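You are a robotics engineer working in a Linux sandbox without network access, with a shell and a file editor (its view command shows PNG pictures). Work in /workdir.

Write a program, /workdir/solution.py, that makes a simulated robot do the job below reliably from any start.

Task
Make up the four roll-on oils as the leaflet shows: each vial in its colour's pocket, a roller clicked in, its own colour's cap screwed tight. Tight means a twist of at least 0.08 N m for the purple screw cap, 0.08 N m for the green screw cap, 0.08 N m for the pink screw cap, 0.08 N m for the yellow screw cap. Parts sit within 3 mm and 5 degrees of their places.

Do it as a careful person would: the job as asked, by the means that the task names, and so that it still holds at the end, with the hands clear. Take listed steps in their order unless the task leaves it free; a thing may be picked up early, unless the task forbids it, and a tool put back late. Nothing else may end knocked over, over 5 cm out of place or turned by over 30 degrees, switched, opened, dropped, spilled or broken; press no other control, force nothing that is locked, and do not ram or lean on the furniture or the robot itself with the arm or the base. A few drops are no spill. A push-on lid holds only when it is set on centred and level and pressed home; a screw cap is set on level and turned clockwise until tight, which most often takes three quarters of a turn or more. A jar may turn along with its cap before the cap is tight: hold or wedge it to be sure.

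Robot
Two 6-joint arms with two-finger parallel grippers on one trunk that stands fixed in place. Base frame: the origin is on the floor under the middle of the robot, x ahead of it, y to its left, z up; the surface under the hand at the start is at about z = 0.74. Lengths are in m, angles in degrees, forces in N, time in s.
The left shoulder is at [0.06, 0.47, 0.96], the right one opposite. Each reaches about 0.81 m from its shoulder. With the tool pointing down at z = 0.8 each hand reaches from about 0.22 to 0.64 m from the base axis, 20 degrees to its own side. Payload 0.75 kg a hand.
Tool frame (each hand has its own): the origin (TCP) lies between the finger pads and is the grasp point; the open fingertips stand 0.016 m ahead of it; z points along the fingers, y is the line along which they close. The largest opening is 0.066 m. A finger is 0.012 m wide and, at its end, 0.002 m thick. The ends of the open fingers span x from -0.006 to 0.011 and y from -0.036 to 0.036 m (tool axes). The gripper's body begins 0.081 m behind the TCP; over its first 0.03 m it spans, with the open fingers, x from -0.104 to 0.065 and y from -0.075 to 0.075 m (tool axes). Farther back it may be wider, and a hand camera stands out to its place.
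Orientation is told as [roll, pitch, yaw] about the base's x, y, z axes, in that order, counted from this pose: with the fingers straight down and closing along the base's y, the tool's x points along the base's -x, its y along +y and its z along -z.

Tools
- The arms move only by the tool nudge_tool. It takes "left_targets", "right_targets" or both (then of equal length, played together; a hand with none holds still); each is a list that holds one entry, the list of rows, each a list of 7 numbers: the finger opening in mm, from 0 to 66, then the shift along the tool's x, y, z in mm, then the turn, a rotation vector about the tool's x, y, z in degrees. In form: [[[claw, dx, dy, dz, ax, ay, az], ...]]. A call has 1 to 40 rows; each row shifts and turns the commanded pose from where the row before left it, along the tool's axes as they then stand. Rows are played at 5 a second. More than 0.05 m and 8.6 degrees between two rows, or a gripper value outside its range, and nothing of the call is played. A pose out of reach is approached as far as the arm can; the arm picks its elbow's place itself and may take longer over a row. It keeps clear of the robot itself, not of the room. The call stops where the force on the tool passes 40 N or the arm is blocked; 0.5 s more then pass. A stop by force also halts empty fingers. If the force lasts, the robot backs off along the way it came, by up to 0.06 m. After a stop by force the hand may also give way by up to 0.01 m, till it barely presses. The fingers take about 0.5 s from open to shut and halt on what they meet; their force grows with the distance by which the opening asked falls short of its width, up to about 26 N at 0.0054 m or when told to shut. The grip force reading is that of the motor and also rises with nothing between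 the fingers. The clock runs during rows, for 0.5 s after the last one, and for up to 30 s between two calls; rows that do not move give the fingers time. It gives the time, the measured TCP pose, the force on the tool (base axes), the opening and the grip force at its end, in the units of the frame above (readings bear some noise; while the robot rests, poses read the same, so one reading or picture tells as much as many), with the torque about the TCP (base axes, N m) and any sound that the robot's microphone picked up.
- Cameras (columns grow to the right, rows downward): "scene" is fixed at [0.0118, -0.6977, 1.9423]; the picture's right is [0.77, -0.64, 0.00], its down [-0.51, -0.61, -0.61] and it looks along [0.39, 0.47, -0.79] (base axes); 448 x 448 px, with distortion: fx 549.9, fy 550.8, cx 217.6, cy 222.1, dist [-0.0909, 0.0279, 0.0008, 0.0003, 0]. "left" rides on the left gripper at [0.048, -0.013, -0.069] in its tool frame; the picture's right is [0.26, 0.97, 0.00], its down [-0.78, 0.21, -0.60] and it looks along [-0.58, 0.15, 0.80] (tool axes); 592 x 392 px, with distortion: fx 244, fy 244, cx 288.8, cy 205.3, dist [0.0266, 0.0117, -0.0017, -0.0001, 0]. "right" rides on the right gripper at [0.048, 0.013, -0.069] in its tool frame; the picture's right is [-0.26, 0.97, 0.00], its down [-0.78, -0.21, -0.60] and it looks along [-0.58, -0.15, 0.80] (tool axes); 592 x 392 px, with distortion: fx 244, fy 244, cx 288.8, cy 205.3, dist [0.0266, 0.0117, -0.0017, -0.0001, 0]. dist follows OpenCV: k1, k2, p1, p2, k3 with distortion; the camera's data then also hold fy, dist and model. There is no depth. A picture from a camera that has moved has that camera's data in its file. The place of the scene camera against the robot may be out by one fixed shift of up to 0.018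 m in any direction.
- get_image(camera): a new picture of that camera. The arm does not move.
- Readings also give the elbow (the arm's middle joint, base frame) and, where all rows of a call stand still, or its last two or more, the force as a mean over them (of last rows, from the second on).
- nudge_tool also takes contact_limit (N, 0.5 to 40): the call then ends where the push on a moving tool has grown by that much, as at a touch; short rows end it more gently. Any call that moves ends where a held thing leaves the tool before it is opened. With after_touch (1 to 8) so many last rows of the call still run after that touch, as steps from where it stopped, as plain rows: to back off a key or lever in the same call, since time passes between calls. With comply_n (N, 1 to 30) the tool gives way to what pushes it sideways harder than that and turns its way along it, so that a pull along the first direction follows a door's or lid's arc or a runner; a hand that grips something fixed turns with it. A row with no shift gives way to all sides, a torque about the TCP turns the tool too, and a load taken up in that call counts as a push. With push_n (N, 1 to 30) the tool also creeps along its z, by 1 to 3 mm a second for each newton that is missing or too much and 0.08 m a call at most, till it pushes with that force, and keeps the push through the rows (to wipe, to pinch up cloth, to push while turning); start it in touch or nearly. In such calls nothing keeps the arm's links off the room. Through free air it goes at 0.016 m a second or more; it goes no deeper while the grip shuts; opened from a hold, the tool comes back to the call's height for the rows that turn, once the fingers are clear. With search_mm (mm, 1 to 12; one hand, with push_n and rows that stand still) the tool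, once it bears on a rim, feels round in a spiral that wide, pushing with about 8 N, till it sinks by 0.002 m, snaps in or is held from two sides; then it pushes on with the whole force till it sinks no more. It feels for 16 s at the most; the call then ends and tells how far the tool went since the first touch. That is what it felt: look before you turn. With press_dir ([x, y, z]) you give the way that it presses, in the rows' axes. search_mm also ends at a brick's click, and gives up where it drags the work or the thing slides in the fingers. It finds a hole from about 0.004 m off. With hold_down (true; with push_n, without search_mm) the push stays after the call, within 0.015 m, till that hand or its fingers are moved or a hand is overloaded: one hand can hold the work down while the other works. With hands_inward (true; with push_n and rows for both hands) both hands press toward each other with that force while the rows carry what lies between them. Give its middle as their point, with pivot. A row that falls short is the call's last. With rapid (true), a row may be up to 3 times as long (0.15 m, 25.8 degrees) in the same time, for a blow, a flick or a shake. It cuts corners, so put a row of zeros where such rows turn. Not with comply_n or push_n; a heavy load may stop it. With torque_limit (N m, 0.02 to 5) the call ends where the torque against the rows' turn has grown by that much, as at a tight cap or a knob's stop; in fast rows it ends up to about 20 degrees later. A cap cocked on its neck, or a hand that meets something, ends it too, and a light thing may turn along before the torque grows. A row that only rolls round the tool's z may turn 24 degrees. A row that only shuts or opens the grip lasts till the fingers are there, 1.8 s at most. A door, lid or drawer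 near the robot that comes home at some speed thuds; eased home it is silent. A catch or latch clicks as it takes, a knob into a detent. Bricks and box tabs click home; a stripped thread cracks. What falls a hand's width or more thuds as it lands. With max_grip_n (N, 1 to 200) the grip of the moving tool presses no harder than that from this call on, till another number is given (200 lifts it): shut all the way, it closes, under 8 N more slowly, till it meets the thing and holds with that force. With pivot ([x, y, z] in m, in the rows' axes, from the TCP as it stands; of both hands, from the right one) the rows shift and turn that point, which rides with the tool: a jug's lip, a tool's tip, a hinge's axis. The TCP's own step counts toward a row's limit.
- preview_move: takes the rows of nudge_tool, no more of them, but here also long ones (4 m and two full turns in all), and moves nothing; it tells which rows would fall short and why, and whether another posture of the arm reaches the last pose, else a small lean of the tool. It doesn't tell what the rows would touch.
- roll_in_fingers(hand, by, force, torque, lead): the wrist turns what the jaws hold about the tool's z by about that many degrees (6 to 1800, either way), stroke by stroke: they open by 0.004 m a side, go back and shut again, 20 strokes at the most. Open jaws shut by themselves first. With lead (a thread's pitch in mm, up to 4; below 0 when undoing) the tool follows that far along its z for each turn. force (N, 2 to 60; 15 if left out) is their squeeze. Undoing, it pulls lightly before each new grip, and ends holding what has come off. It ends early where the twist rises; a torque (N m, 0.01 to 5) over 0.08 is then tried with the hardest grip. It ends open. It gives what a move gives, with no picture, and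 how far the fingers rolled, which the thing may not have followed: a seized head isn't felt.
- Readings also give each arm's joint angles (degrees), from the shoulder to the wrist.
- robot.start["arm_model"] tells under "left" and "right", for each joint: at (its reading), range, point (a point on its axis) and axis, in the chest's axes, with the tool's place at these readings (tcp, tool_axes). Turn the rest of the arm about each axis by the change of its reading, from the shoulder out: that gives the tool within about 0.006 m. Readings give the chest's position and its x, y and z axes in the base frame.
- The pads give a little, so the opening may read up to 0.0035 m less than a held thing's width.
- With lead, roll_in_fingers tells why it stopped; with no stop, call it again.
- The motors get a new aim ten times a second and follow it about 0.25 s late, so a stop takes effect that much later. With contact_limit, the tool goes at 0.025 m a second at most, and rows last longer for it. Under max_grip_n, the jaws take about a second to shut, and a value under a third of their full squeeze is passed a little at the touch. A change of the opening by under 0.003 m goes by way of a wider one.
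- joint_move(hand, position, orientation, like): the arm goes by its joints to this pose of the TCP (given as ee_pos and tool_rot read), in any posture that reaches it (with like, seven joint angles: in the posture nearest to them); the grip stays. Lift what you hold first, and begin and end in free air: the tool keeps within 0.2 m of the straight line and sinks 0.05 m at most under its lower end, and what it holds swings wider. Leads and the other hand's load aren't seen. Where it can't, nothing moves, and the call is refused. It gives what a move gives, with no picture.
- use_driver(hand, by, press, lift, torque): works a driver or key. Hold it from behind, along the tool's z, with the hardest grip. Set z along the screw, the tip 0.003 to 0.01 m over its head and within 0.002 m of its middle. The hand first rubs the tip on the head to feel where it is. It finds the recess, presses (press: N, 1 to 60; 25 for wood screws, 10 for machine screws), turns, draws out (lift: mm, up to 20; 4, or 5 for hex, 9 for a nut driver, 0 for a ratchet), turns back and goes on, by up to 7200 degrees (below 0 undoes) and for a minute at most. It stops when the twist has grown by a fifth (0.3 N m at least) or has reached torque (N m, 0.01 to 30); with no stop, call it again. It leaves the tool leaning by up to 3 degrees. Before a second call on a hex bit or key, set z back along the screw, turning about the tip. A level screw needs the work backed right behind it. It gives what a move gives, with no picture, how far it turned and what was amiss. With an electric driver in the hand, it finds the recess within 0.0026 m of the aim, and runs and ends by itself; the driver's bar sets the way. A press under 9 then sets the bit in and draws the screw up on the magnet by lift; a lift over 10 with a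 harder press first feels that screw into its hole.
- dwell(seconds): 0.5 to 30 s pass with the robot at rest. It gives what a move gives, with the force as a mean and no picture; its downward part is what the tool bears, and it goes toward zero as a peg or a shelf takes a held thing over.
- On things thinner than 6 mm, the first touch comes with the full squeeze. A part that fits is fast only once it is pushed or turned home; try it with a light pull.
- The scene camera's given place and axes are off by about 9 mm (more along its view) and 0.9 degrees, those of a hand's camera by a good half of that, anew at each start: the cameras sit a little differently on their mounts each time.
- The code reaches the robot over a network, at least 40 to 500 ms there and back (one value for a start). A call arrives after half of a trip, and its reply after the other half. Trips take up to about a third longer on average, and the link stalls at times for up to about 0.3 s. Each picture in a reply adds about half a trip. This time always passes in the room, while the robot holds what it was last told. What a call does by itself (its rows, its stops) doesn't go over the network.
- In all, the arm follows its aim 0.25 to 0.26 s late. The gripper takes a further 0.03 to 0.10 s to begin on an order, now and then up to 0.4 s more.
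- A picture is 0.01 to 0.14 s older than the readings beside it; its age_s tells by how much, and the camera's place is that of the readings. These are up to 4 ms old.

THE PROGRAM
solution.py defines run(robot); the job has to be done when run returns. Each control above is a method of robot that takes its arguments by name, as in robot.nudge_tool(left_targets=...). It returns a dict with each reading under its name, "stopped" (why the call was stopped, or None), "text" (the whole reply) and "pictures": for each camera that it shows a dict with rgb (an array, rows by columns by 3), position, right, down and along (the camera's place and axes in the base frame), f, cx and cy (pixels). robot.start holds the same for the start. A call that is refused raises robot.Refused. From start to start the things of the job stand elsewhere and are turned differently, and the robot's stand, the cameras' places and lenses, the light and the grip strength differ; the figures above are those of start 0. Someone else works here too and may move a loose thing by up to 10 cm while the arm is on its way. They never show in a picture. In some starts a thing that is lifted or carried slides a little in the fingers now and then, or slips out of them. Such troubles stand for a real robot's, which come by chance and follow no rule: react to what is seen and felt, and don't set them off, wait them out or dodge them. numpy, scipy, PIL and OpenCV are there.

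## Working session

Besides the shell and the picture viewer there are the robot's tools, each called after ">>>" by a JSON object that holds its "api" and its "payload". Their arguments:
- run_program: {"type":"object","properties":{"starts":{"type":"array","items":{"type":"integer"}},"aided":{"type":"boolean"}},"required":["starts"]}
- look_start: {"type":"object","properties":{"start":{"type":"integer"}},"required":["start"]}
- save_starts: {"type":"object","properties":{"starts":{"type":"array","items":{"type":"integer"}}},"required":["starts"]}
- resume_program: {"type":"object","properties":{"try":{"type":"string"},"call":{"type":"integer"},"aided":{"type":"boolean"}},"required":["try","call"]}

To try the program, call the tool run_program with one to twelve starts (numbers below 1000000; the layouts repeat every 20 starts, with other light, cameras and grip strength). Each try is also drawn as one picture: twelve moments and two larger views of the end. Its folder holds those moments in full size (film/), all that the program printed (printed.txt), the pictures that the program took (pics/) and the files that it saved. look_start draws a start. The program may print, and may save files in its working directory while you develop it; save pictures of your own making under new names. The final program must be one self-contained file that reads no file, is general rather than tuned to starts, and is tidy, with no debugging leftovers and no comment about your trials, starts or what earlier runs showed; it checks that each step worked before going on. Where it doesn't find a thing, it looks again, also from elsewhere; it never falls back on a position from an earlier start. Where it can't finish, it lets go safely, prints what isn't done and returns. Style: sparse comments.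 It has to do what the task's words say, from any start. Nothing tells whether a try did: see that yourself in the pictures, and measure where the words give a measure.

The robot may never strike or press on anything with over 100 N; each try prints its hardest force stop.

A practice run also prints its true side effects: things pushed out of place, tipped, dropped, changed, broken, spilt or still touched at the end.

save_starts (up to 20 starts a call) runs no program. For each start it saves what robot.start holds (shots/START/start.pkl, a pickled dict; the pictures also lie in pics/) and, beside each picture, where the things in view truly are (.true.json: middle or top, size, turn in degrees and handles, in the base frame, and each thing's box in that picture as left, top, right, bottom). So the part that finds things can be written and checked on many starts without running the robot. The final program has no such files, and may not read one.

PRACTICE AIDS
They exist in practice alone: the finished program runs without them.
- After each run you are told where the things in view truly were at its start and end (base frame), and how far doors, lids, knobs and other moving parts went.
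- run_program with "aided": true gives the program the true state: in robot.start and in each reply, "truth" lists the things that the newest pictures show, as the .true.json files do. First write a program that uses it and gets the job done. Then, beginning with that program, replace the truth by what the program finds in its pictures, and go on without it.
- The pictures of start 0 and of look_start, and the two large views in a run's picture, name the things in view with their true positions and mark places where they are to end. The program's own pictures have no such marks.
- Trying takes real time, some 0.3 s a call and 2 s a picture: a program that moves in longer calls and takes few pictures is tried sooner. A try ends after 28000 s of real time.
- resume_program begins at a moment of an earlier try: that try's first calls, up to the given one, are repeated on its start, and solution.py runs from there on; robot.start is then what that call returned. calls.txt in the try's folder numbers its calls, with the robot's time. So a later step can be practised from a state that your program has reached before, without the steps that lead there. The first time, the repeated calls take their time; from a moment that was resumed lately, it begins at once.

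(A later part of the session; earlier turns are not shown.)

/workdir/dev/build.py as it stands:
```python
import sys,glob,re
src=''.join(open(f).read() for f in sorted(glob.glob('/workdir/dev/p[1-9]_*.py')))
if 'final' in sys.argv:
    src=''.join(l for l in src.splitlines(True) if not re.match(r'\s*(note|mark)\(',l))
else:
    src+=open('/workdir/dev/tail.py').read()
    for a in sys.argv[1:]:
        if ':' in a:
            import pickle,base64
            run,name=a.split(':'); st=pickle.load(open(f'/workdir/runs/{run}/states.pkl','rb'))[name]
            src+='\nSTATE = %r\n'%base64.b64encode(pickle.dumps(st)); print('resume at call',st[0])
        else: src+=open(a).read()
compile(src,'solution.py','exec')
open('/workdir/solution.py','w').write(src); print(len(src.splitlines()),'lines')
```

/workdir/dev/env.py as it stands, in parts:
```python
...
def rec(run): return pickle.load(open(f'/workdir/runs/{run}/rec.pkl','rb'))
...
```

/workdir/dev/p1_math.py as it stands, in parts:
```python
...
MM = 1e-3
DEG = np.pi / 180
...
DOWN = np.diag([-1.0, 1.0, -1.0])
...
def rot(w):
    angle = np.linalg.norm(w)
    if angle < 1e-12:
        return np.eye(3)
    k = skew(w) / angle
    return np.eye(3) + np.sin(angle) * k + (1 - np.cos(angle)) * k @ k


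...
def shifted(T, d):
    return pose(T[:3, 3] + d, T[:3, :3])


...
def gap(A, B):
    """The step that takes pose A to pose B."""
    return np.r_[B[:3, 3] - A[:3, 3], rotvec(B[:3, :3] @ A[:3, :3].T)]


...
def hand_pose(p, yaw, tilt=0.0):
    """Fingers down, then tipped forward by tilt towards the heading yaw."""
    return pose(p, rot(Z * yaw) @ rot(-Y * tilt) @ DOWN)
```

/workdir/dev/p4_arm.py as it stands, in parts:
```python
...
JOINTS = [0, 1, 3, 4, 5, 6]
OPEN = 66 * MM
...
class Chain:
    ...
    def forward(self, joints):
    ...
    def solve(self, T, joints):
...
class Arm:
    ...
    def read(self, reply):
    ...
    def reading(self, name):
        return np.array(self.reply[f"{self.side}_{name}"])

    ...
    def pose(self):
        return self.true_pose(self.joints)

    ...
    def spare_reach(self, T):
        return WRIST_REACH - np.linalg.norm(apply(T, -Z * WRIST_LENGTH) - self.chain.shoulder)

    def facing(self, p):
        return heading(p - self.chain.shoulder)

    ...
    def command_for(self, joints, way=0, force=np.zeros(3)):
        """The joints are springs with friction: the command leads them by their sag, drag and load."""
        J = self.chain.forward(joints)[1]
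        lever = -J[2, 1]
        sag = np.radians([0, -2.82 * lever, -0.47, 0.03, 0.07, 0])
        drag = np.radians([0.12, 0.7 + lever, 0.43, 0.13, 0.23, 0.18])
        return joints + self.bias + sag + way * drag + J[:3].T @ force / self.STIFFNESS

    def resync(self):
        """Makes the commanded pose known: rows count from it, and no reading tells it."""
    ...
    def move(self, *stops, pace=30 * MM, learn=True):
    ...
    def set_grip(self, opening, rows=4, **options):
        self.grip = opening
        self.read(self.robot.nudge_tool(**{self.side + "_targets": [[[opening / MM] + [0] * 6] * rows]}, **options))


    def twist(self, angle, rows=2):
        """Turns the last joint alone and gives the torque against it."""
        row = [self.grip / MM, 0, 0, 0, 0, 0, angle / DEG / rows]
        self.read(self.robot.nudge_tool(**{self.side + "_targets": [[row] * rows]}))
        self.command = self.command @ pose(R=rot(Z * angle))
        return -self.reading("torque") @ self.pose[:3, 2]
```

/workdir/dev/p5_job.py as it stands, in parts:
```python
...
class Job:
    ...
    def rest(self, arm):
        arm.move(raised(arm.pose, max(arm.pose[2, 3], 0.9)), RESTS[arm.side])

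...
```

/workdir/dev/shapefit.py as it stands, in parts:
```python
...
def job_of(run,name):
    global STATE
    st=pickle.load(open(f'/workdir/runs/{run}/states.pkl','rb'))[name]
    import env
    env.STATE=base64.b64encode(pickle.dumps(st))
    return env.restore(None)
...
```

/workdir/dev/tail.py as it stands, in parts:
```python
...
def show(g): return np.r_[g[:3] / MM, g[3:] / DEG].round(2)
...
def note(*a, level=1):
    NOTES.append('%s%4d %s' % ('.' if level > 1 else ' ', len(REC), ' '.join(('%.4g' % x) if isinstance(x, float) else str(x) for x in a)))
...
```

```bash
cd /workdir && cat dev/x7.py; cat dev/env.py dev/mk.py dev/shapefit.py dev/replay.py dev/tools.py | cut -c1-200
```

```text
def experiment(robot):
    self = Job(robot)
    arm = self.right
    self.wake(arm)
    self.bring_block()
    note('checkpoint', checkpoint(self, 'axis'))
    for dz, off in ((0.10, 0.0), (0.05, 0.03)):
        p = apply(self.block, [off, 0, dz])
        yaw = arm.facing(p)
        arm.move(hand_pose(p, yaw))
        for a in (-60, -120, -60, 0, 60, 120, 60):
            arm.move(hand_pose(p, yaw + a * DEG))
            if a != -60 or dz < 0.1:
                self.see_block(arm.look())
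        arm.move(hand_pose(p, yaw))
import sys,pickle,json,glob,os
sys.path.insert(0,'/workdir/dev')
from tools import bgr,zoom,mont,pic
for f in sorted(glob.glob('/workdir/dev/p[1-9]_*.py')): exec(compile(open(f).read(),f,'exec'))
exec(open('/workdir/dev/tail.py').read())
def rec(run): return pickle.load(open(f'/workdir/runs/{run}/rec.pkl','rb'))
def truth(r,n): return [t for t in r.get('truth',[]) if n in t['name']]
import sys,pickle,cv2,numpy as np,re,glob
sys.path.insert(0,'/workdir/dev')
from mont import mont
# mk.py run pattern cols scale [x0 y0 x1 y1]
ims=[];lab=[]
for run in sorted(glob.glob('/workdir/runs/'+sys.argv[1])):
    for n,b in pickle.load(open(run+'/marks.pkl','rb')):
        if re.search(sys.argv[2],n):
            i=cv2.imdecode(np.frombuffer(b,np.uint8),1)
            if len(sys.argv)>5:
                x0,y0,x1,y1=[2*int(a) for a in sys.argv[5:9]]; i=i[y0:y1,x0:x1]
            ims.append(i); lab.append(run.split('start')[-1]+' '+n[:-4])
print(len(ims)); mont(ims[:36],'/workdir/my/a.png',int(sys.argv[3]),float(sys.argv[4]),lab)
from env import *
from scipy.spatial import cKDTree
import base64
def job_of(run,name):
    global STATE
    st=pickle.load(open(f'/workdir/runs/{run}/states.pkl','rb'))[name]
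    import env
    env.STATE=base64.b64encode(pickle.dumps(st))
    return env.restore(None)
def view_of(job,R,i):
    """call number i (1-based) is a get_image"""
    n,kw,r=R[i-1]; arm=getattr(job,kw['camera'])
    k=i-2
    while k>=0 and R[k][0]=='get_image': k-=1
    arm.read(R[k][2])
    p=pic(r); j=arm.chain.solve(camera_pose(p)@inv(arm.given_mount),arm.joints)
    return View(arm,p,j,arm.opening)
def draw(v,items,box,s=5,mask=None):
    x0,y0,x1,y1=[int(a) for a in box]; x0=max(x0,0); y0=max(y0,0)
    o=np.clip(v.image[:,:,::-1],0,255).astype(np.uint8).copy()
    if mask is not None: o[(mask > 0) & (cv2.erode(mask, np.ones((3, 3))) == 0)] = (255, 255, 0)
    o=cv2.resize(o[y0:y1,x0:x1],None,fx=s,fy=s,interpolation=cv2.INTER_CUBIC)
    for sh,T in items:
        for q in v.project(apply(T,sh.edges(apply(inv(T),v.camera[:3,3]))[:,:3])):
            cv2.circle(o,tuple(((q-[x0,y0]+.5)*s-.5).round().astype(int).tolist()),1,(255,0,0),-1)
    return o
def shapefit(V,p,D,prior_sd,iters=5):
    """D: list of [view, guess, pose, prior, mask, above]"""
    p0=p.copy(); n=len(p)
    for it in range(iters):
        E=[]
        for d in D:
            v,G,T,prior,mask,above=d; f=v.fit(V(p),G,prior,mask,(3,2,2),start=T,above=above); d[2]=T=f.pose
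            cam=v.camera; model=V(p).edges(apply(inv(T),cam[:3,3])); model=model[apply(T,model[:,:3])[:,2]>above]; Tc=inv(cam)@T
            off,sl,found,seen=v.match(model,Tc,2,mask)
            at,slp=v.lens.slopes(apply(Tc,model[:,:3])); al=unit(np.einsum('nij,nj->ni',slp,model[:,3:6]@Tc[:3,:3].T)); nr=al[:,::-1]*[-1,1]
            nr*=np.sign(np.einsum('ni,nij,nj->n',nr,slp,sl))[:,None]
            E.append(((at+off[:,None]*nr)[found],nr[found],cam))
        def res1(pp,i,st):
            v,G,T=D[i][:3]; e,nr,cam=E[i]; T=stepped(T,st*np.r_[[MM]*3,[DEG]*3])
            m=V(pp,.2).edges(apply(inv(T),cam[:3,3])); q=v.lens.project(apply(inv(cam)@T,m[:,:3]))
            j=cKDTree(q).query(e)[1]; return ((e-q[j])*nr).sum(1)
        H=np.diag(prior_sd**-2.)*0.25; g=H@(p0-p)
        for i in range(len(D)):
            r=res1(p,i,np.zeros(6)); w=1/(1+(r/.4)**2)
            J=np.stack([(res1(p+e[:n]*.1,i,e[n:]*.1)-res1(p-e[:n]*.1,i,-e[n:]*.1))/.2 for e in np.eye(n+6)],1)
            J=np.clip(J,-5,5)
            S=np.r_[[MM]*3,[DEG]*3]; P=D[i][3]*np.outer(S,S)*0.25
            h=J.T@(J*w[:,None]); h[n:,n:]+=P; b=-J.T@(w*r); b[n:]+=P@(gap(D[i][2],D[i][1])/S)
            k=np.linalg.solve(h[n:,n:],np.c_[h[n:,:n],b[n:]])
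            H+=h[:n,:n]-h[:n,n:]@k[:,:n]; g+=b[:n]-h[:n,n:]@k[:,n]
        p=p+np.clip(np.linalg.solve(H,g),-.6,.6); print(p)
    return p
exec(open('/workdir/dev/env.py').read())
class End(BaseException): pass
class Fake:
    class Refused(Exception): pass
    def __init__(s,run,upto=None,hook=None): s.start,s.R=rec(run); s.k=0; s.upto=upto or len(s.R); s.hook=hook
    def __getattr__(s,name):
        def call(**kw):
            if s.k>=s.upto: raise End()
            n,k,r=s.R[s.k]
            if n!=name: print('diverged at',s.k,n,name); raise End()
            s.k+=1; return r
        return call
def commands(run,side):
    """tracked commanded pose after each call"""
    st,R=rec(run); T=None; out=[]
    for n,kw,r in R:
        if n=='joint_move' and kw['hand']==side: T=pose(kw['position'],Rotation.from_euler('xyz',kw['orientation'],degrees=True).as_matrix()@DOWN)
        for row in kw.get(side+'_targets',[[]])[0]: T=T@pose(np.array(row[1:4])*MM,rot(np.array(row[4:])*DEG))
        out.append(T)
    return out
def rd(r,side): return pose(r[side+'_ee_pos'],Rotation.from_euler('xyz',r[side+'_tool_rot'],degrees=True).as_matrix()@DOWN)
import numpy as np, cv2, pickle, json, sys
from scipy.spatial.transform import Rotation as Rot
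sys.path.insert(0,'/workdir/dev')
from mont import mont
np.set_printoptions(precision=4, suppress=True, linewidth=200)
def camK(p): return np.array([[p['f'],0,p['cx']],[0,p.get('fy',p['f']),p['cy']],[0,0,1.]])
def camR(p):
    R=np.stack([p['right'],p['down'],p['along']],1); u,s,v=np.linalg.svd(R); return u@v
def proj(p,X,R=None,t=None):
    R=camR(p) if R is None else R; t=np.array(p['position']) if t is None else t
    Xc=(np.asarray(X,float).reshape(-1,3)-t)@R
    return cv2.projectPoints(Xc,np.zeros(3),np.zeros(3),camK(p),np.array(p['dist'],float))[0][:,0]
def bgr(p): return np.ascontiguousarray(p['rgb'][:,:,::-1])
def zoom(im,x0,y0,x1,y1,s,grid=10):
    c=cv2.resize(im[y0:y1,x0:x1],None,fx=s,fy=s,interpolation=cv2.INTER_CUBIC)
    if grid:
        for x in range((x0//grid+1)*grid,x1,grid):
            X=int((x-x0+.5)*s); cv2.line(c,(X,0),(X,5),(255,0,0)); 
            if x%(2*grid)==0: cv2.putText(c,str(x),(X-10,16),0,0.35,(255,0,0))
        for y in range((y0//grid+1)*grid,y1,grid):
            Y=int((y-y0+.5)*s); cv2.line(c,(0,Y),(5,Y),(255,0,0)); 
            if y%(2*grid)==0: cv2.putText(c,str(y),(6,Y+4),0,0.35,(255,0,0))
    return c
def load(run): return dict(pickle.load(open(f'/workdir/runs/{run}/log.pkl','rb')))
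def pic(r): return list(r['pictures'].values())[0]
```

```bash
cd /workdir && cat > dev/f1.py <<'EOF'
from env import *
from shapefit import job_of
import re
run='025_start13'
st,R=rec(run)
job=job_of('018_start13','rollers'); arm=job.right
T=arm.command.copy()
prev=None
for i,(n,kw,r) in enumerate(R):
    if n=='joint_move' and kw['hand']=='right': T=pose(kw['position'],Rotation.from_euler('xyz',kw['orientation'],degrees=True).as_matrix()@DOWN)
    rows=kw.get('right_targets',[[]])[0]
    for row in rows: T=T@pose(np.array(row[1:4])*MM,rot(np.array(row[4:])*DEG))
    if n=='get_image' or not rows: continue
    arm.read(r)
    q=arm.joints; c=arm.chain.solve(T,q)
    if len(rows)>2 and (i<40 or 140<i<180):
        print(i+1,len(rows),'q',np.degrees(q).round(1),'cmd-q',np.degrees(c-q).round(2),'cart',show(gap(arm.chain.forward(q)[0],T))[:3], round(arm.spare_reach(arm.pose),3), r['right_contact_force'], 'j3',r['right_joint angles'][2])
EOF
cd dev && python3 f1.py
```

```text
1 20 q [  9.2  15.8 102.2   2.   50.4   0.6] cmd-q [ 0.27 -1.42 -0.33 -0.14  0.3   0.5 ] cart [ 2.02  2.08 12.58] 0.17 [2.7, -0.5, 0.1] j3 0.0
3 7 q [ 6.4 30.2 90.7  1.9 59.5  1.3] cmd-q [-0.05 -1.2  -0.44  0.08 -0.17  0.03] cart [ 5.74  0.47 11.66] 0.129 [-1.6, 0.1, -0.4] j3 0.0
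5 6 q [ 6.2 33.7 91.4  2.2 54.8  0.7] cmd-q [ 0.06 -1.38 -0.31 -0.05  0.21  0.27] cart [ 4.77  0.92 12.53] 0.132 [1.0, 0.7, -0.2] j3 0.0
7 12 q [ 6.2 37.  92.5  2.  50.6  0.7] cmd-q [ 0.06 -1.46 -0.37  0.12  0.24  0.46] cart [ 6.15  1.47 13.33] 0.135 [0.2, 0.3, 0.1] j3 0.0
8 5 q [ 6.2 37.  92.4  2.2 50.8  0.8] cmd-q [ 0.1  -1.54 -0.26 -0.1   0.11  0.44] cart [ 6.11  1.19 13.49] 0.135 [1.7, 0.0, -0.8] j3 0.0
9 5 q [ 6.2 36.9 92.7  2.2 50.4  0.7] cmd-q [ 0.11 -1.53 -0.44 -0.15  0.44  0.6 ] cart [ 6.13  1.19 14.16] 0.136 [3.4, 0.6, -1.0] j3 0.0
10 5 q [ 6.2 36.7 92.8  2.2 50.7  1.1] cmd-q [ 0.11 -1.41 -0.52 -0.2   0.24  0.36] cart [ 7.01  1.18 13.52] 0.136 [1.3, -0.7, -0.3] j3 0.0
11 5 q [ 6.3 36.7 92.5  1.8 50.7  1.3] cmd-q [-0.02 -1.39 -0.23  0.16  0.18  0.14] cart [ 5.2   0.88 12.16] 0.135 [-0.6, -0.6, -0.2] j3 0.0
13 6 q [ 6.3 36.7 92.3  1.9 51.1  1.1] cmd-q [ 0.03 -1.43 -0.06  0.03 -0.16  0.26] cart [ 5.3   0.88 11.76] 0.135 [-1.6, 0.8, -0.4] j3 0.0
15 10 q [ 6.4 34.4 92.   1.9 53.6  1.1] cmd-q [ 0.04 -1.41 -0.29  0.03  0.18  0.38] cart [ 5.06  1.03 12.62] 0.133 [2.2, -0.1, -0.4] j3 0.0
17 9 q [ 6.3 24.8 86.7  1.9 68.6  1. ] cmd-q [ 0.13 -1.21 -0.55 -0.01  0.13  0.34] cart [ 3.53  1.38 12.46] 0.116 [0.3, 0.3, -0.9] j3 0.0
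18 24 q [47.9 50.8 39.   1.9 90.   1.2] cmd-q [ 0.03 -1.04 -1.08  0.02  0.36  0.26] cart [ 1.89  2.67 16.16] 0.007 [3.3, 3.4, 0.4] j3 0.0
20 9 q [48.2 52.  40.4  1.9 87.5  1.3] cmd-q [-0.03 -1.05 -0.6   0.05 -0.04  0.13] cart [ 2.42  2.6  13.72] 0.009 [-4.4, -4.9, -0.3] j3 0.0
22 8 q [48.1 52.2 43.7  2.  84.4  1.1] cmd-q [ 0.04 -0.72 -2.27 -0.08  1.02  0.29] cart [ 4.08  4.8  19.06] 0.013 [-3.2, -3.4, -1.1] j3 0.0
24 9 q [48.  53.2 43.6  2.1 83.4  1. ] cmd-q [ 0.15 -1.08 -1.17 -0.07  0.38  0.28] cart [ 2.51  4.62 16.95] 0.013 [0.0, 0.6, 0.0] j3 0.0
25 8 q [48.1 53.7 44.5  1.9 82.3  1. ] cmd-q [ 0.01 -1.22 -1.31  0.12  0.47  0.26] cart [ 3.59  4.79 19.14] 0.014 [2.6, 2.5, 4.1] j3 0.0
26 6 q [48.  53.6 44.6  2.1 81.8  1. ] cmd-q [ 0.08 -0.95 -1.05 -0.08  0.34  0.27] cart [ 2.89  4.   15.04] 0.015 [3.2, 4.0, 7.3] j3 0.0
29 4 q [48.  53.6 44.5  2.  81.9  1. ] cmd-q [ 0.05 -1.04 -1.16  0.1   0.36  0.28] cart [ 2.96  4.61 16.54] 0.015 [1.0, 1.5, 0.0] j3 0.0
30 22 q [ 48.1  53.2  45.9   2.1  81.3 -88.8] cmd-q [-0.05 -1.18 -1.06  0.    0.36  0.08] cart [ 3.96  3.69 17.29] 0.017 [-3.2, -2.5, -1.3] j3 0.0
32 5 q [ 48.2  53.4  45.2   1.9  82.1 -88.8] cmd-q [ 0.03 -1.14 -1.22  0.14  0.3   0.03] cart [ 3.5   5.09 17.72] 0.015 [0.9, 1.5, 0.5] j3 0.0
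33 5 q [ 48.2  53.7  44.5   2.   82.5 -88.8] cmd-q [ 0.05 -1.33 -0.66  0.08 -0.13 -0.03] cart [ 3.2   4.68 16.84] 0.014 [0.2, 1.5, 0.0] j3 0.0
34 5 q [ 48.2  53.5  45.3   2.1  81.7 -89. ] cmd-q [-0.05 -1.2  -1.43 -0.01  0.62  0.15] cart [ 4.36  4.15 19.43] 0.016 [-0.8, -0.9, -0.6] j3 0.0
35 5 q [ 48.1  53.7  44.8   2.   82.2 -89. ] cmd-q [ 0.04 -1.31 -1.03  0.07  0.23  0.13] cart [ 3.46  4.79 18.49] 0.015 [1.1, 1.9, 1.0] j3 0.0
36 5 q [ 48.2  53.7  45.    2.1  81.7 -89.2] cmd-q [-0.01 -1.3  -1.27 -0.01  0.71  0.29] cart [ 3.58  3.75 19.64] 0.015 [4.3, 4.3, -1.1] j3 0.0
37 5 q [ 48.2  53.5  45.3   2.   81.5 -89.3] cmd-q [ 0.   -1.17 -1.58  0.09  0.9   0.4 ] cart [ 3.48  4.45 20.04] 0.016 [0.3, -1.0, -0.3] j3 0.0
142 4 q [ 48.1  54.   44.5   1.7  82.4 -29.7] cmd-q [ 0.26 -1.47 -0.65 -0.09 -0.01  0.56] cart [ 1.9   5.62 18.12] 0.015 [0.4, 0.1, -0.9] j3 0.0
143 7 q [ 48.1  52.5  35.8   1.6  92.3 -29.6] cmd-q [ 0.24 -1.46 -0.75  0.09  0.4   0.44] cart [-0.53  3.41 18.56] 0.003 [-2.3, -2.7, -0.8] j3 0.0
144 11 q [48.  52.8 35.9  1.9 92.4  4. ] cmd-q [ 0.3  -1.51 -1.6  -0.14  0.78  0.67] cart [ 0.56  4.38 23.47] 0.003 [4.2, 4.7, 0.5] j3 0.0
145 20 q [  9.2  15.9 101.5   1.9  51.3   0.8] cmd-q [ 0.52 -1.83  0.18 -0.21  0.03  0.89] cart [-0.    3.49 13.23] 0.167 [1.4, -0.8, 0.4] j3 0.0
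147 9 q [18.1 37.3 77.3  1.7 66.   1.1] cmd-q [ 0.21 -1.47 -0.25 -0.03 -0.02  0.51] cart [ 3.63  3.07 14.07] 0.087 [-2.5, -0.1, -0.2] j3 0.0
149 6 q [18.  39.9 79.5  2.1 61.1  0.7] cmd-q [ 0.27 -1.76  0.09 -0.01 -0.08  0.69] cart [ 3.33  3.54 14.97] 0.094 [2.0, 0.7, 0.2] j3 0.0
151 13 q [17.8 43.2 80.1  2.4 57.4  0.8] cmd-q [ 0.37 -1.99  0.36 -0.21 -0.22  0.62] cart [ 3.61  3.92 15.78] 0.095 [0.3, 0.0, -0.9] j3 0.0
152 5 q [17.9 43.1 80.1  2.2 57.4  1. ] cmd-q [ 0.25 -2.04  0.46 -0.   -0.28  0.36] cart [ 3.47  3.43 15.7 ] 0.095 [-1.3, -0.8, -0.8] j3 0.0
153 5 q [17.9 43.1 80.2  2.3 57.1  0.8] cmd-q [ 0.31 -2.07  0.53 -0.11 -0.12  0.56] cart [ 2.56  3.37 15.71] 0.096 [2.8, 0.1, -0.4] j3 0.0
154 5 q [17.8 43.  80.6  2.2 57.   0.7] cmd-q [ 0.36 -2.07  0.22 -0.01 -0.09  0.65] cart [ 4.14  4.62 17.02] 0.097 [1.0, 0.3, -1.0] j3 0.0
155 5 q [17.8 42.9 80.7  2.3 57.   0.6] cmd-q [ 0.37 -2.12  0.33 -0.11 -0.1   0.73] cart [ 3.65  4.25 16.95] 0.097 [2.0, 0.4, -1.3] j3 0.0
157 6 q [17.9 42.9 80.7  2.3 56.9  0.8] cmd-q [ 0.36 -2.09  0.3  -0.11  0.01  0.62] cart [ 3.45  4.05 16.85] 0.097 [0.1, -0.1, 0.3] j3 0.0
159 10 q [17.9 41.1 80.1  2.2 59.4  0.8] cmd-q [ 0.29 -2.18  0.33  0.01 -0.11  0.58] cart [ 3.4   3.82 17.5 ] 0.095 [-0.1, -0.3, -0.6] j3 0.0
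161 9 q [17.8 32.7 73.8  2.3 74.3  0.9] cmd-q [ 0.36 -2.21  0.42 -0.04 -0.13  0.5 ] cart [-0.46  3.01 17.03] 0.077 [-0.5, -1.6, -1.0] j3 0.0
162 20 q [50.7 37.7 64.1  2.2 78.6  0.7] cmd-q [ 0.39 -1.28 -1.07  0.08  0.49  0.67] cart [-0.39  5.69 17.32] 0.052 [0.3, 0.6, -0.3] j3 0.0
164 9 q [50.  37.7 68.   2.3 74.6  0.9] cmd-q [ 0.26 -1.3  -1.04 -0.03  0.48  0.51] cart [ 1.4   5.22 17.14] 0.062 [0.2, 1.6, 0.5] j3 0.0
166 8 q [50.3 37.7 70.7  2.3 72.1  0.7] cmd-q [ 0.24 -1.35 -0.94 -0.02  0.36  0.59] cart [ 1.86  5.54 16.89] 0.069 [2.5, 1.5, -0.3] j3 0.0
168 10 q [50.  38.4 70.8  2.3 70.6  0.5] cmd-q [ 0.5  -0.94 -0.67 -0.06  0.27  0.82] cart [-0.78  5.81 11.86] 0.069 [-0.2, -1.4, 3.4] j3 0.0
169 10 q [50.1 38.9 71.7  2.2 69.4  0.5] cmd-q [ 0.4  -0.85 -1.11  0.03  0.51  0.84] cart [ 0.62  6.58 13.15] 0.071 [-0.7, -1.9, -0.8] j3 0.0
170 8 q [50.2 39.  71.5  2.1 68.7  1. ] cmd-q [ 0.33 -0.72 -0.71  0.15  0.6   0.35] cart [-0.87  4.48 10.05] 0.071 [1.5, 1.7, 1.7] j3 0.0
173 4 q [50.2 39.  71.7  2.2 68.6  1. ] cmd-q [ 0.36 -1.71 -0.48 -0.05  0.2   0.63] cart [ 0.65  5.67 17.9 ] 0.072 [2.6, 3.3, -0.9] j3 0.0
174 22 q [ 50.3  39.1  72.7   2.   69.  -89.1] cmd-q [ 0.31 -1.49 -1.16  0.12  0.19  0.5 ] cart [ 2.79  8.41 19.1 ] 0.074 [-1.3, -0.7, -1.2] j3 0.0
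176 6 q [ 50.1  39.1  72.3   2.5  69.4 -89.4] cmd-q [ 0.38 -1.68 -0.88 -0.11  0.45  0.68] cart [ 1.55  6.62 19.47] 0.073 [3.7, 2.6, -0.5] j3 0.0
177 5 q [ 50.1  39.   72.1   2.4  69.6 -89.3] cmd-q [ 0.35 -1.57 -0.84 -0.02  0.25  0.6 ] cart [ 1.68  6.82 18.27] 0.072 [-0.6, -1.0, -0.8] j3 0.0
178 5 q [ 50.1  39.   72.1   2.5  69.4 -89.3] cmd-q [ 0.36 -1.51 -0.97 -0.12  0.47  0.65] cart [ 1.65  6.58 18.39] 0.072 [-1.0, -0.7, 0.8] j3 0.0
179 5 q [ 50.2  39.1  71.7   2.2  69.7 -89.2] cmd-q [ 0.28 -1.52 -0.76  0.18  0.27  0.55] cart [ 1.24  6.42 17.5 ] 0.072 [-0.3, -1.5, -0.8] j3 0.0
180 5 q [ 50.2  39.1  71.8   2.3  69.4 -89.2] cmd-q [ 0.29 -1.48 -0.86  0.15  0.53  0.49] cart [ 0.95  6.06 17.6 ] 0.072 [2.6, 2.8, -0.2] j3 0.0
```

```bash
cd /workdir && cat > dev/f2.py <<'EOF'
from env import *
from shapefit import job_of
import re
run='025_start13'
st,R=rec(run)
job=job_of('018_start13','rollers'); arm=job.right; arm.bias*=0
T=arm.command.copy()
D=[]
for i,(n,kw,r) in enumerate(R):
    if n=='joint_move' and kw['hand']=='right': T=pose(kw['position'],Rotation.from_euler('xyz',kw['orientation'],degrees=True).as_matrix()@DOWN)
    rows=kw.get('right_targets',[[]])[0]
    for row in rows: T=T@pose(np.array(row[1:4])*MM,rot(np.array(row[4:])*DEG))
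    if n=='get_image' or not rows: continue
    arm.read(r)
    q=arm.joints; c=arm.chain.solve(T,q); J=arm.chain.forward(q)[1]
    tau=J.T@np.r_[r['right_contact_force'],r['right_torque']]
    D.append((i+1,len(rows),q,np.degrees(c-arm.command_for(q)),tau,J,np.degrees(q)-np.array(r['right_joint angles'])[JOINTS]))
print('fine-coarse',np.abs([d[6] for d in D]).max(0))
E=np.array([d[3] for d in D]); TA=np.array([d[4] for d in D])
dE=np.diff(E,axis=0); dT=np.diff(TA,axis=0)
for j in range(6):
    k=(dE[:,j]@dT[:,j])/(dT[:,j]@dT[:,j]); print(j,'deg/Nm',k,'K',-57.3/k,'corr',np.corrcoef(dE[:,j],dT[:,j])[0,1])
k=np.array([(dE[:,j]@dT[:,j])/(dT[:,j]@dT[:,j]) for j in range(6)])
for d in D:
    if d[0]<50 or 120<d[0]<180: print(d[0],d[1],'cmd-q',d[3],'tau',d[4],'res',d[3]-k*d[4])
EOF
cd dev && python3 f2.py
```

```text
fine-coarse [0.1  0.23 0.36 0.11 0.24 0.16]
0 deg/Nm -0.048650083656218354 K 1177.798591363286 corr -0.2505006599152939
1 deg/Nm -0.02322333011467321 K 2467.3464019613666 corr -0.14082326799002196
2 deg/Nm 0.025349588180539208 K -2260.3917504265023 corr 0.08366454499851317
3 deg/Nm -0.12823632872064908 K 446.8312573484751 corr -0.17656523250144177
4 deg/Nm -0.19236643785862872 K 297.8690079093221 corr -0.47977800722499103
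5 deg/Nm -3.2518613439325845 K 17.620677495032798 corr -0.47987654737443336
1 20 cmd-q [ 0.27 -0.16  0.14 -0.17  0.23  0.5 ] tau [-0.42 -0.11 -0.8  -0.13 -0.41  0.  ] res [ 0.25 -0.17  0.16 -0.19  0.15  0.51]
3 7 cmd-q [-0.05  0.09  0.03  0.05 -0.24  0.03] tau [0.13 0.43 0.72 0.02 0.37 0.01] res [-0.04  0.1   0.02  0.06 -0.17  0.07]
5 6 cmd-q [ 0.06 -0.08  0.16 -0.08  0.14  0.27] tau [ 0.24 -0.09 -0.37  0.1  -0.23  0.02] res [ 0.08 -0.08  0.17 -0.06  0.1   0.33]
7 12 cmd-q [ 0.06 -0.16  0.1   0.09  0.17  0.46] tau [ 0.09 -0.11 -0.14  0.11 -0.07  0.04] res [ 0.06 -0.17  0.1   0.11  0.16  0.59]
8 5 cmd-q [ 0.1  -0.24  0.21 -0.13  0.04  0.44] tau [-0.06  0.18 -0.35 -0.07 -0.21 -0.03] res [ 0.1  -0.24  0.22 -0.14 -0.    0.36]
9 5 cmd-q [ 0.11 -0.24  0.03 -0.18  0.37  0.6 ] tau [ 0.09 -0.08 -1.01  0.01 -0.58  0.  ] res [ 0.11 -0.24  0.05 -0.18  0.26  0.61]
10 5 cmd-q [ 0.11 -0.12 -0.05 -0.23  0.17  0.36] tau [-0.4  -0.02 -0.34 -0.15 -0.18  0.01] res [ 0.09 -0.12 -0.05 -0.25  0.13  0.4 ]
11 5 cmd-q [-0.02 -0.09  0.24  0.13  0.11  0.14] tau [-0.21  0.16  0.25 -0.09  0.08 -0.03] res [-0.03 -0.09  0.23  0.12  0.12  0.04]
13 6 cmd-q [ 0.03 -0.13  0.41  0.   -0.23  0.26] tau [ 0.5   0.37  0.59  0.08  0.22 -0.05] res [ 0.05 -0.12  0.4   0.01 -0.18  0.09]
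15 10 cmd-q [ 0.04 -0.11  0.18  0.    0.11  0.38] tau [-0.17 -0.1  -0.66 -0.04 -0.37  0.  ] res [ 0.03 -0.11  0.19 -0.    0.04  0.39]
17 9 cmd-q [ 0.13  0.08 -0.08 -0.04  0.06  0.34] tau [ 0.08  0.43  0.18  0.09 -0.03  0.04] res [ 0.13  0.09 -0.09 -0.03  0.05  0.48]
18 24 cmd-q [ 0.03  0.57 -0.61 -0.01  0.29  0.26] tau [-0.14 -0.42 -0.99 -0.01 -0.88  0.01] res [ 0.02  0.56 -0.59 -0.01  0.12  0.3 ]
20 9 cmd-q [-0.03  0.57 -0.13  0.02 -0.11  0.13] tau [ 0.04  0.57  1.4  -0.03  1.22  0.01] res [-0.02  0.58 -0.16  0.02  0.12  0.15]
22 8 cmd-q [ 0.04  0.89 -1.8  -0.11  0.95  0.29] tau [ 0.09  0.95  1.29 -0.01  0.82  0.01] res [ 0.05  0.92 -1.83 -0.11  1.11  0.31]
24 9 cmd-q [ 0.15  0.54 -0.7  -0.1   0.31  0.28] tau [ 0.2   0.01 -0.05  0.09 -0.03  0.03] res [ 0.16  0.54 -0.7  -0.09  0.3   0.38]
25 8 cmd-q [ 0.01  0.39 -0.84  0.09  0.4   0.26] tau [-0.16 -2.6  -1.93  0.01 -0.56 -0.02] res [ 0.    0.33 -0.8   0.09  0.29  0.21]
26 6 cmd-q [ 0.08  0.67 -0.58 -0.11  0.27  0.27] tau [ 0.16 -4.59 -3.24  0.08 -0.85 -0.02] res [ 0.08  0.56 -0.5  -0.1   0.1   0.19]
28 2 cmd-q [ 0.06  0.62 -0.78 -0.03  0.33  0.31] tau [-0.15 -0.63  0.31 -0.06  0.66  0.04] res [ 0.05  0.61 -0.79 -0.04  0.46  0.43]
29 4 cmd-q [ 0.05  0.58 -0.69  0.07  0.29  0.28] tau [ 0.14 -0.12 -0.35  0.07 -0.27  0.  ] res [ 0.06  0.58 -0.68  0.08  0.24  0.29]
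30 22 cmd-q [-0.05  0.43 -0.59 -0.03  0.29  0.08] tau [0.42 1.12 1.29 0.12 0.72 0.02] res [-0.03  0.46 -0.62 -0.01  0.42  0.14]
32 5 cmd-q [ 0.03  0.47 -0.75  0.11  0.23  0.03] tau [ 0.22 -0.5  -0.58  0.11 -0.36 -0.04] res [ 0.04  0.46 -0.73  0.12  0.16 -0.1 ]
33 5 cmd-q [ 0.05  0.28 -0.19  0.05 -0.2  -0.03] tau [ 0.51 -0.1  -0.26  0.13 -0.2  -0.03] res [ 0.07  0.27 -0.19  0.06 -0.24 -0.12]
34 5 cmd-q [-0.05  0.41 -0.96 -0.04  0.55  0.15] tau [-0.01  0.44  0.43 -0.05  0.2   0.02] res [-0.05  0.42 -0.97 -0.05  0.59  0.21]
35 5 cmd-q [ 0.04  0.3  -0.56  0.04  0.16  0.13] tau [ 0.23 -0.82 -0.82  0.06 -0.43  0.01] res [ 0.05  0.29 -0.54  0.05  0.07  0.16]
36 5 cmd-q [-0.01  0.32 -0.8  -0.04  0.64  0.29] tau [-0.24 -0.03 -1.12 -0.1  -1.18  0.  ] res [-0.03  0.31 -0.77 -0.05  0.41  0.3 ]
37 5 cmd-q [ 0.    0.44 -1.11  0.06  0.83  0.4 ] tau [-0.5   0.17  0.16 -0.16  0.04 -0.01] res [-0.02  0.44 -1.12  0.04  0.84  0.36]
38 2 cmd-q [-0.    0.37 -0.8   0.09  0.52  0.69] tau [-0.35 -0.03  0.45 -0.17  0.36 -0.06] res [-0.02  0.37 -0.81  0.07  0.59  0.49]
39 2 cmd-q [ 0.04  0.32 -0.71  0.04  0.54  0.84] tau [-0.35 -0.74 -0.95 -0.14 -0.68 -0.  ] res [ 0.02  0.3  -0.69  0.02  0.41  0.82]
40 2 cmd-q [ 0.07  0.37 -0.86  0.07  0.68  0.86] tau [-0.19  0.26  0.42 -0.15  0.25 -0.02] res [ 0.06  0.37 -0.87  0.05  0.73  0.78]
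41 2 cmd-q [ 0.1   0.36 -0.71  0.12  0.43  0.97] tau [-0.25  0.24  0.12 -0.14 -0.07 -0.02] res [ 0.09  0.37 -0.71  0.1   0.42  0.89]
42 2 cmd-q [ 0.13  0.54 -0.84  0.15  0.36  0.78] tau [-0.85  0.72  0.31 -0.38 -0.02 -0.02] res [ 0.09  0.55 -0.85  0.11  0.36  0.73]
43 2 cmd-q [ 0.11  0.45 -0.53  0.24  0.06  0.63] tau [-0.59  0.66  0.52 -0.32  0.26 -0.02] res [ 0.08  0.46 -0.55  0.2   0.11  0.55]
44 2 cmd-q [ 0.1   0.44 -0.5   0.31  0.04  0.52] tau [-0.2   1.17  1.44 -0.21  0.92 -0.04] res [ 0.09  0.47 -0.54  0.29  0.22  0.4 ]
45 2 cmd-q [ 0.1   0.47 -0.51  0.34  0.06  0.63] tau [-0.43  0.01  0.01 -0.21  0.13 -0.03] res [ 0.08  0.47 -0.51  0.32  0.08  0.52]
46 2 cmd-q [ 0.12  0.44 -0.59  0.27  0.09  0.57] tau [-0.12 -0.85 -0.65 -0.06 -0.06 -0.03] res [ 0.12  0.42 -0.58  0.26  0.08  0.48]
47 2 cmd-q [-0.    0.27 -0.27  0.   -0.04 -0.04] tau [-0.34  1.84  2.02 -0.2   1.15 -0.01] res [-0.02  0.31 -0.32 -0.03  0.18 -0.07]
48 4 cmd-q [ 0.02  0.32 -0.37  0.    0.1  -0.02] tau [-0.18 -0.18 -0.38 -0.03 -0.27 -0.01] res [ 0.01  0.32 -0.36 -0.    0.05 -0.04]
49 40 cmd-q [-0.02 -0.05  0.12  0.04 -0.26  0.21] tau [-0.2   0.49  0.52 -0.05  0.24  0.02] res [-0.03 -0.04  0.11  0.03 -0.21  0.26]
121 2 cmd-q [ 0.13  0.2  -0.54 -0.01  0.16  0.37] tau [ 0.36  2.65  2.44  0.1   1.1  -0.09] res [ 0.15  0.26 -0.6   0.    0.37  0.06]
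122 4 cmd-q [ 0.09  0.26 -0.41  0.09  0.07  0.41] tau [ 0.32  0.29  0.81  0.09  0.67 -0.02] res [ 0.11  0.26 -0.43  0.1   0.2   0.33]
123 40 cmd-q [ 0.2  -0.14 -0.97 -0.18  0.49  0.55] tau [-0.06  0.75  0.66  0.03  0.25  0.04] res [ 0.19 -0.12 -0.99 -0.18  0.54  0.67]
125 6 cmd-q [ 0.27  0.06 -0.69 -0.02  0.63  0.7 ] tau [ 0.19 -0.29 -1.09  0.04 -0.99 -0.02] res [ 0.28  0.05 -0.66 -0.02  0.44  0.64]
126 5 cmd-q [ 0.27  0.06 -0.38  0.08  0.54  0.72] tau [-0.33 -0.41 -1.1  -0.06 -0.93  0.02] res [ 0.25  0.05 -0.35  0.07  0.36  0.79]
127 5 cmd-q [ 0.23  0.16 -0.8  -0.11  0.35  0.47] tau [-0.4   0.25  0.25 -0.1   0.17  0.01] res [ 0.21  0.17 -0.8  -0.12  0.38  0.51]
128 5 cmd-q [ 0.24  0.11 -0.42 -0.04  0.44  0.52] tau [-0.05 -0.51 -0.98 -0.05 -0.73  0.01] res [ 0.24  0.1  -0.4  -0.04  0.3   0.57]
129 5 cmd-q [ 0.26  0.25 -0.89 -0.05  0.42  0.55] tau [ 0.36  0.33  0.07  0.19 -0.08  0.02] res [ 0.28  0.25 -0.89 -0.02  0.41  0.62]
130 5 cmd-q [ 0.22  0.28 -0.98  0.06  0.78  0.49] tau [ 0.23 -2.04 -1.95  0.16 -0.86  0.02] res [ 0.23  0.23 -0.93  0.08  0.61  0.54]
131 2 cmd-q [ 0.24  0.28 -0.99 -0.02  0.73  1.53] tau [-0.06 -0.53 -0.75 -0.15 -0.46 -0.17] res [ 0.24  0.27 -0.97 -0.04  0.64  0.98]
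132 2 cmd-q [ 0.25  0.26 -0.94 -0.12  0.66  2.26] tau [ 0.03  0.68  0.85 -0.16  0.52 -0.32] res [ 0.25  0.28 -0.96 -0.14  0.76  1.21]
133 2 cmd-q [ 0.2   0.3  -0.97 -0.12  0.73  2.  ] tau [ 0.33 -0.35 -0.54 -0.06 -0.38 -0.28] res [ 0.22  0.29 -0.96 -0.13  0.66  1.1 ]
134 2 cmd-q [ 0.15  0.29 -0.93 -0.05  0.73  1.54] tau [ 0.1   0.52  0.85 -0.11  0.57 -0.21] res [ 0.15  0.3  -0.95 -0.06  0.84  0.84]
135 2 cmd-q [ 0.18  0.29 -0.89 -0.16  0.79  1.69] tau [-0.42 -0.71 -1.19 -0.27 -0.85 -0.17] res [ 0.16  0.27 -0.86 -0.19  0.62  1.15]
136 2 cmd-q [ 0.17  0.36 -1.03 -0.04  0.91  2.26] tau [ 0.24  0.13 -0.57 -0.1  -0.7  -0.33] res [ 0.18  0.37 -1.02 -0.05  0.78  1.18]
137 2 cmd-q [ 0.41  0.28 -0.8  -0.04  0.24  2.18] tau [-0.79  1.26  2.01 -0.52  1.42 -0.3 ] res [ 0.37  0.3  -0.85 -0.1   0.51  1.2 ]
138 2 cmd-q [ 0.35  0.31 -0.81  0.    0.41  1.92] tau [-0.55  1.14  1.79 -0.37  1.24 -0.29] res [ 0.33  0.33 -0.85 -0.04  0.64  0.97]
139 2 cmd-q [ 0.34  0.24 -0.59  0.1   0.19  1.79] tau [-0.41  0.61  1.59 -0.23  1.32 -0.22] res [ 0.32  0.26 -0.63  0.07  0.44  1.06]
140 2 cmd-q [ 0.37  0.26 -0.63  0.06  0.31  1.32] tau [-0.11 -0.47 -0.3  -0.16 -0.08 -0.18] res [ 0.37  0.25 -0.62  0.04  0.29  0.74]
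141 2 cmd-q [ 0.26  0.17 -0.52  0.02  0.19  0.54] tau [ 0.06  2.72  2.18  0.03  0.76 -0.06] res [ 0.26  0.23 -0.58  0.02  0.34  0.36]
142 4 cmd-q [ 0.26  0.14 -0.18 -0.12 -0.08  0.56] tau [-0.09  0.5   0.21 -0.08 -0.04 -0.04] res [ 0.26  0.15 -0.18 -0.13 -0.09  0.43]
143 7 cmd-q [ 0.24  0.15 -0.28  0.06  0.33  0.44] tau [-0.06  0.62  0.88  0.02  0.67  0.03] res [ 0.23  0.17 -0.3   0.06  0.46  0.53]
144 11 cmd-q [ 0.3   0.1  -1.13 -0.17  0.71  0.67] tau [-0.05 -0.57 -1.28  0.04 -1.17  0.02] res [ 0.3   0.08 -1.09 -0.16  0.49  0.74]
145 20 cmd-q [ 0.52 -0.58  0.65 -0.24 -0.04  0.89] tau [-0.44 -0.2  -0.48 -0.15 -0.21 -0.02] res [ 0.49 -0.58  0.66 -0.26 -0.08  0.84]
147 9 cmd-q [ 0.21 -0.06  0.22 -0.06 -0.09  0.51] tau [0.33 0.39 0.83 0.14 0.48 0.02] res [ 0.23 -0.05  0.19 -0.04  0.    0.58]
149 6 cmd-q [ 0.27 -0.36  0.56 -0.04 -0.15  0.69] tau [-0.02 -0.4  -0.76  0.03 -0.39  0.03] res [ 0.27 -0.37  0.58 -0.04 -0.23  0.79]
151 13 cmd-q [ 0.37 -0.59  0.83 -0.24 -0.29  0.62] tau [ 0.    0.33  0.05 -0.04 -0.12 -0.05] res [ 0.37 -0.58  0.83 -0.25 -0.31  0.45]
152 5 cmd-q [ 0.25 -0.63  0.93 -0.03 -0.35  0.36] tau [-0.16  0.61  0.67 -0.07  0.23 -0.01] res [ 0.25 -0.62  0.92 -0.04 -0.31  0.32]
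153 5 cmd-q [ 0.31 -0.67  1.   -0.14 -0.19  0.56] tau [-0.41 -0.19 -0.77 -0.09 -0.43  0.01] res [ 0.29 -0.67  1.02 -0.15 -0.27  0.61]
154 5 cmd-q [ 0.36 -0.67  0.69 -0.04 -0.16  0.65] tau [-0.01  0.31 -0.13  0.03 -0.2  -0.01] res [ 0.36 -0.66  0.69 -0.04 -0.2   0.62]
155 5 cmd-q [ 0.37 -0.72  0.8  -0.14 -0.17  0.73] tau [-0.12  0.34 -0.34 -0.02 -0.33 -0.01] res [ 0.37 -0.71  0.81 -0.15 -0.23  0.71]
157 6 cmd-q [ 0.36 -0.69  0.77 -0.14 -0.06  0.62] tau [-0.05 -0.22 -0.16 -0.06 -0.07 -0.01] res [ 0.36 -0.7   0.77 -0.15 -0.07  0.58]
159 10 cmd-q [ 0.29 -0.78  0.8  -0.02 -0.18  0.58] tau [-0.14  0.24  0.13 -0.06 -0.05  0.01] res [ 0.29 -0.77  0.79 -0.03 -0.19  0.6 ]
161 9 cmd-q [ 0.36 -0.8   0.89 -0.07 -0.2   0.5 ] tau [-0.68  0.51  0.51 -0.27  0.13  0.01] res [ 0.33 -0.79  0.88 -0.11 -0.18  0.52]
162 20 cmd-q [ 0.39  0.19 -0.6   0.05  0.42  0.67] tau [ 0.08  0.17 -0.03  0.01 -0.08 -0.01] res [ 0.4   0.2  -0.6   0.05  0.4   0.64]
164 9 cmd-q [ 0.26  0.16 -0.57 -0.06  0.41  0.51] tau [ 0.44 -0.34 -0.5   0.13 -0.24  0.  ] res [ 0.28  0.15 -0.56 -0.04  0.36  0.51]
166 8 cmd-q [ 0.24  0.1  -0.47 -0.05  0.29  0.59] tau [-0.5  -0.09 -0.72 -0.2  -0.54 -0.02] res [ 0.21  0.1  -0.45 -0.07  0.18  0.53]
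168 10 cmd-q [ 0.5   0.52 -0.2  -0.09  0.2   0.82] tau [-0.38 -1.76 -0.73 -0.14  0.12 -0.  ] res [ 0.48  0.48 -0.18 -0.11  0.22  0.81]
169 10 cmd-q [ 0.4   0.61 -0.64 -0.    0.44  0.84] tau [-0.33  0.59  0.77 -0.18  0.35 -0.01] res [ 0.38  0.62 -0.66 -0.03  0.51  0.81]
170 8 cmd-q [ 0.33  0.74 -0.24  0.12  0.53  0.35] tau [-0.07 -1.15 -1.19 -0.04 -0.47  0.02] res [ 0.33  0.72 -0.21  0.11  0.44  0.41]
172 2 cmd-q [ 0.34 -0.24  0.03  0.03  0.18  0.58] tau [ 0.13 -0.94 -1.48  0.01 -0.74 -0.02] res [ 0.35 -0.27  0.07  0.03  0.04  0.52]
173 4 cmd-q [ 0.36 -0.25 -0.01 -0.08  0.13  0.63] tau [ 0.03  0.12 -0.91 -0.02 -0.72  0.  ] res [ 0.36 -0.24  0.02 -0.09 -0.01  0.65]
174 22 cmd-q [ 0.31 -0.05 -0.69  0.09  0.12  0.5 ] tau [0.28 0.83 0.81 0.11 0.33 0.01] res [ 0.33 -0.03 -0.71  0.1   0.18  0.54]
176 6 cmd-q [ 0.38 -0.24 -0.41 -0.14  0.38  0.68] tau [-0.66 -0.19 -1.16 -0.18 -0.82  0.02] res [ 0.34 -0.24 -0.38 -0.16  0.22  0.75]
177 5 cmd-q [ 0.35 -0.12 -0.37 -0.05  0.18  0.6 ] tau [-0.07  0.46  0.5  -0.09  0.15 -0.01] res [ 0.34 -0.11 -0.39 -0.06  0.21  0.56]
178 5 cmd-q [ 0.36 -0.06 -0.5  -0.15  0.4   0.65] tau [ 0.16 -0.35  0.07  0.03  0.17  0.01] res [ 0.37 -0.07 -0.5  -0.14  0.43  0.68]
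179 5 cmd-q [ 0.28 -0.07 -0.29  0.15  0.2   0.55] tau [-0.37  0.48  0.56 -0.16  0.19 -0.  ] res [ 0.26 -0.06 -0.31  0.13  0.24  0.54]
```

```bash
cd /workdir && cat > dev/x8.py <<'EOF'

def experiment(robot):
    self = Job(robot)
    self.left.resync(); self.rest(self.left)
    arm = self.right
    arm.resync(); self.rest(arm)
    for p in ([0.436, -0.04, 0.95], [0.40, -0.12, 0.95]):
        A = hand_pose(p, arm.facing(np.array(p)))
        arm.move(A, learn=False); arm.resync(); arm.move(A, learn=False)
        def rep(tag): note(tag, show(gap(A, arm.pose)), np.degrees(arm.chain.solve(arm.command, arm.joints) - arm.command_for(arm.joints)), arm.reading('contact_force'))
        rep('start')
        for k in range(6):
            arm.set_grip(OPEN, 2); rep('zero')
        for k in range(40):
            arm.twist((20 if k // 4 % 2 == 0 else -20) * DEG); rep('twist')
        for k in range(20):
            arm.move(shifted(A, Z * 0.01 * (1 - k % 2)), pace=5 * MM, learn=False); rep('updown')
        for k in range(6):
            arm.resync(); rep('resync')
            arm.move(shifted(A, Z * 0.01), pace=5 * MM, learn=False)
            arm.move(A, pace=5 * MM, learn=False); rep('after')
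EOF
python3 dev/build.py dev/x8.py
```

```text
1144 lines
```

>>> {"api": "run_program", "payload": {"starts": [13], "aided": true}}

```text
start 13: the program ran to its end; ended at 256 s after 178 calls; force stops 0; side effects: none; picture: runs/026_start13/film.png
truly, at the start (base frame, m): slate filling block middle [0.562, -0.074, 0.754], turned -84.0 degrees; lavender oil vial middle [0.607, 0.193, 0.784], turned -99.0 degrees; mint oil vial middle [0.542, 0.294, 0.784], turned -99.0 degrees; rose oil vial middle [0.621, 0.282, 0.784], turned -99.0 degrees; lemon oil vial middle [0.528, 0.205, 0.784], turned -99.0 degrees; roller ball middle [0.606, -0.323, 0.764], turned -97.0 degrees; purple screw cap middle [0.514, -0.413, 0.763], turned -97.0 degrees; roller ball middle [0.599, -0.372, 0.764], turned -97.0 degrees; green screw cap middle [0.527, -0.31, 0.763], turned -97.0 degrees; roller ball middle [0.593, -0.422, 0.764], turned -97.0 degrees; pink screw cap middle [0.507, -0.464, 0.763], turned -97.0 degrees; roller ball middle [0.587, -0.471, 0.764], turned -97.0 degrees; yellow screw cap middle [0.52, -0.361, 0.763], turned -97.0 degrees; roller board middle [0.547, -0.391, 0.751], turned -97.0 degrees
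truly, at the end (base frame, m): slate filling block middle [0.562, -0.074, 0.754], turned -84.0 degrees; lavender oil vial middle [0.607, 0.193, 0.784], turned -99.0 degrees; mint oil vial middle [0.542, 0.294, 0.784], turned -99.0 degrees; rose oil vial middle [0.621, 0.282, 0.784], turned -99.0 degrees; lemon oil vial middle [0.528, 0.205, 0.784], turned -99.0 degrees; roller ball middle [0.606, -0.323, 0.764], turned -97.0 degrees; purple screw cap middle [0.514, -0.413, 0.763], turned -97.0 degrees; roller ball middle [0.599, -0.372, 0.764], turned -97.0 degrees; green screw cap middle [0.527, -0.31, 0.763], turned -97.0 degrees; roller ball middle [0.593, -0.422, 0.764], turned -97.0 degrees; pink screw cap middle [0.507, -0.464, 0.763], turned -97.0 degrees; roller ball middle [0.587, -0.471, 0.764], turned -97.0 degrees; yellow screw cap middle [0.52, -0.361, 0.763], turned -97.0 degrees; oil bottle board middle [0.564, 0.245, 0.744], turned -99.0 degrees; roller board middle [0.547, -0.391, 0.751], turned -97.0 degrees; roll-on set leaflet middle [0.776, -0.131, 0.873], turned -86.0 degrees
```

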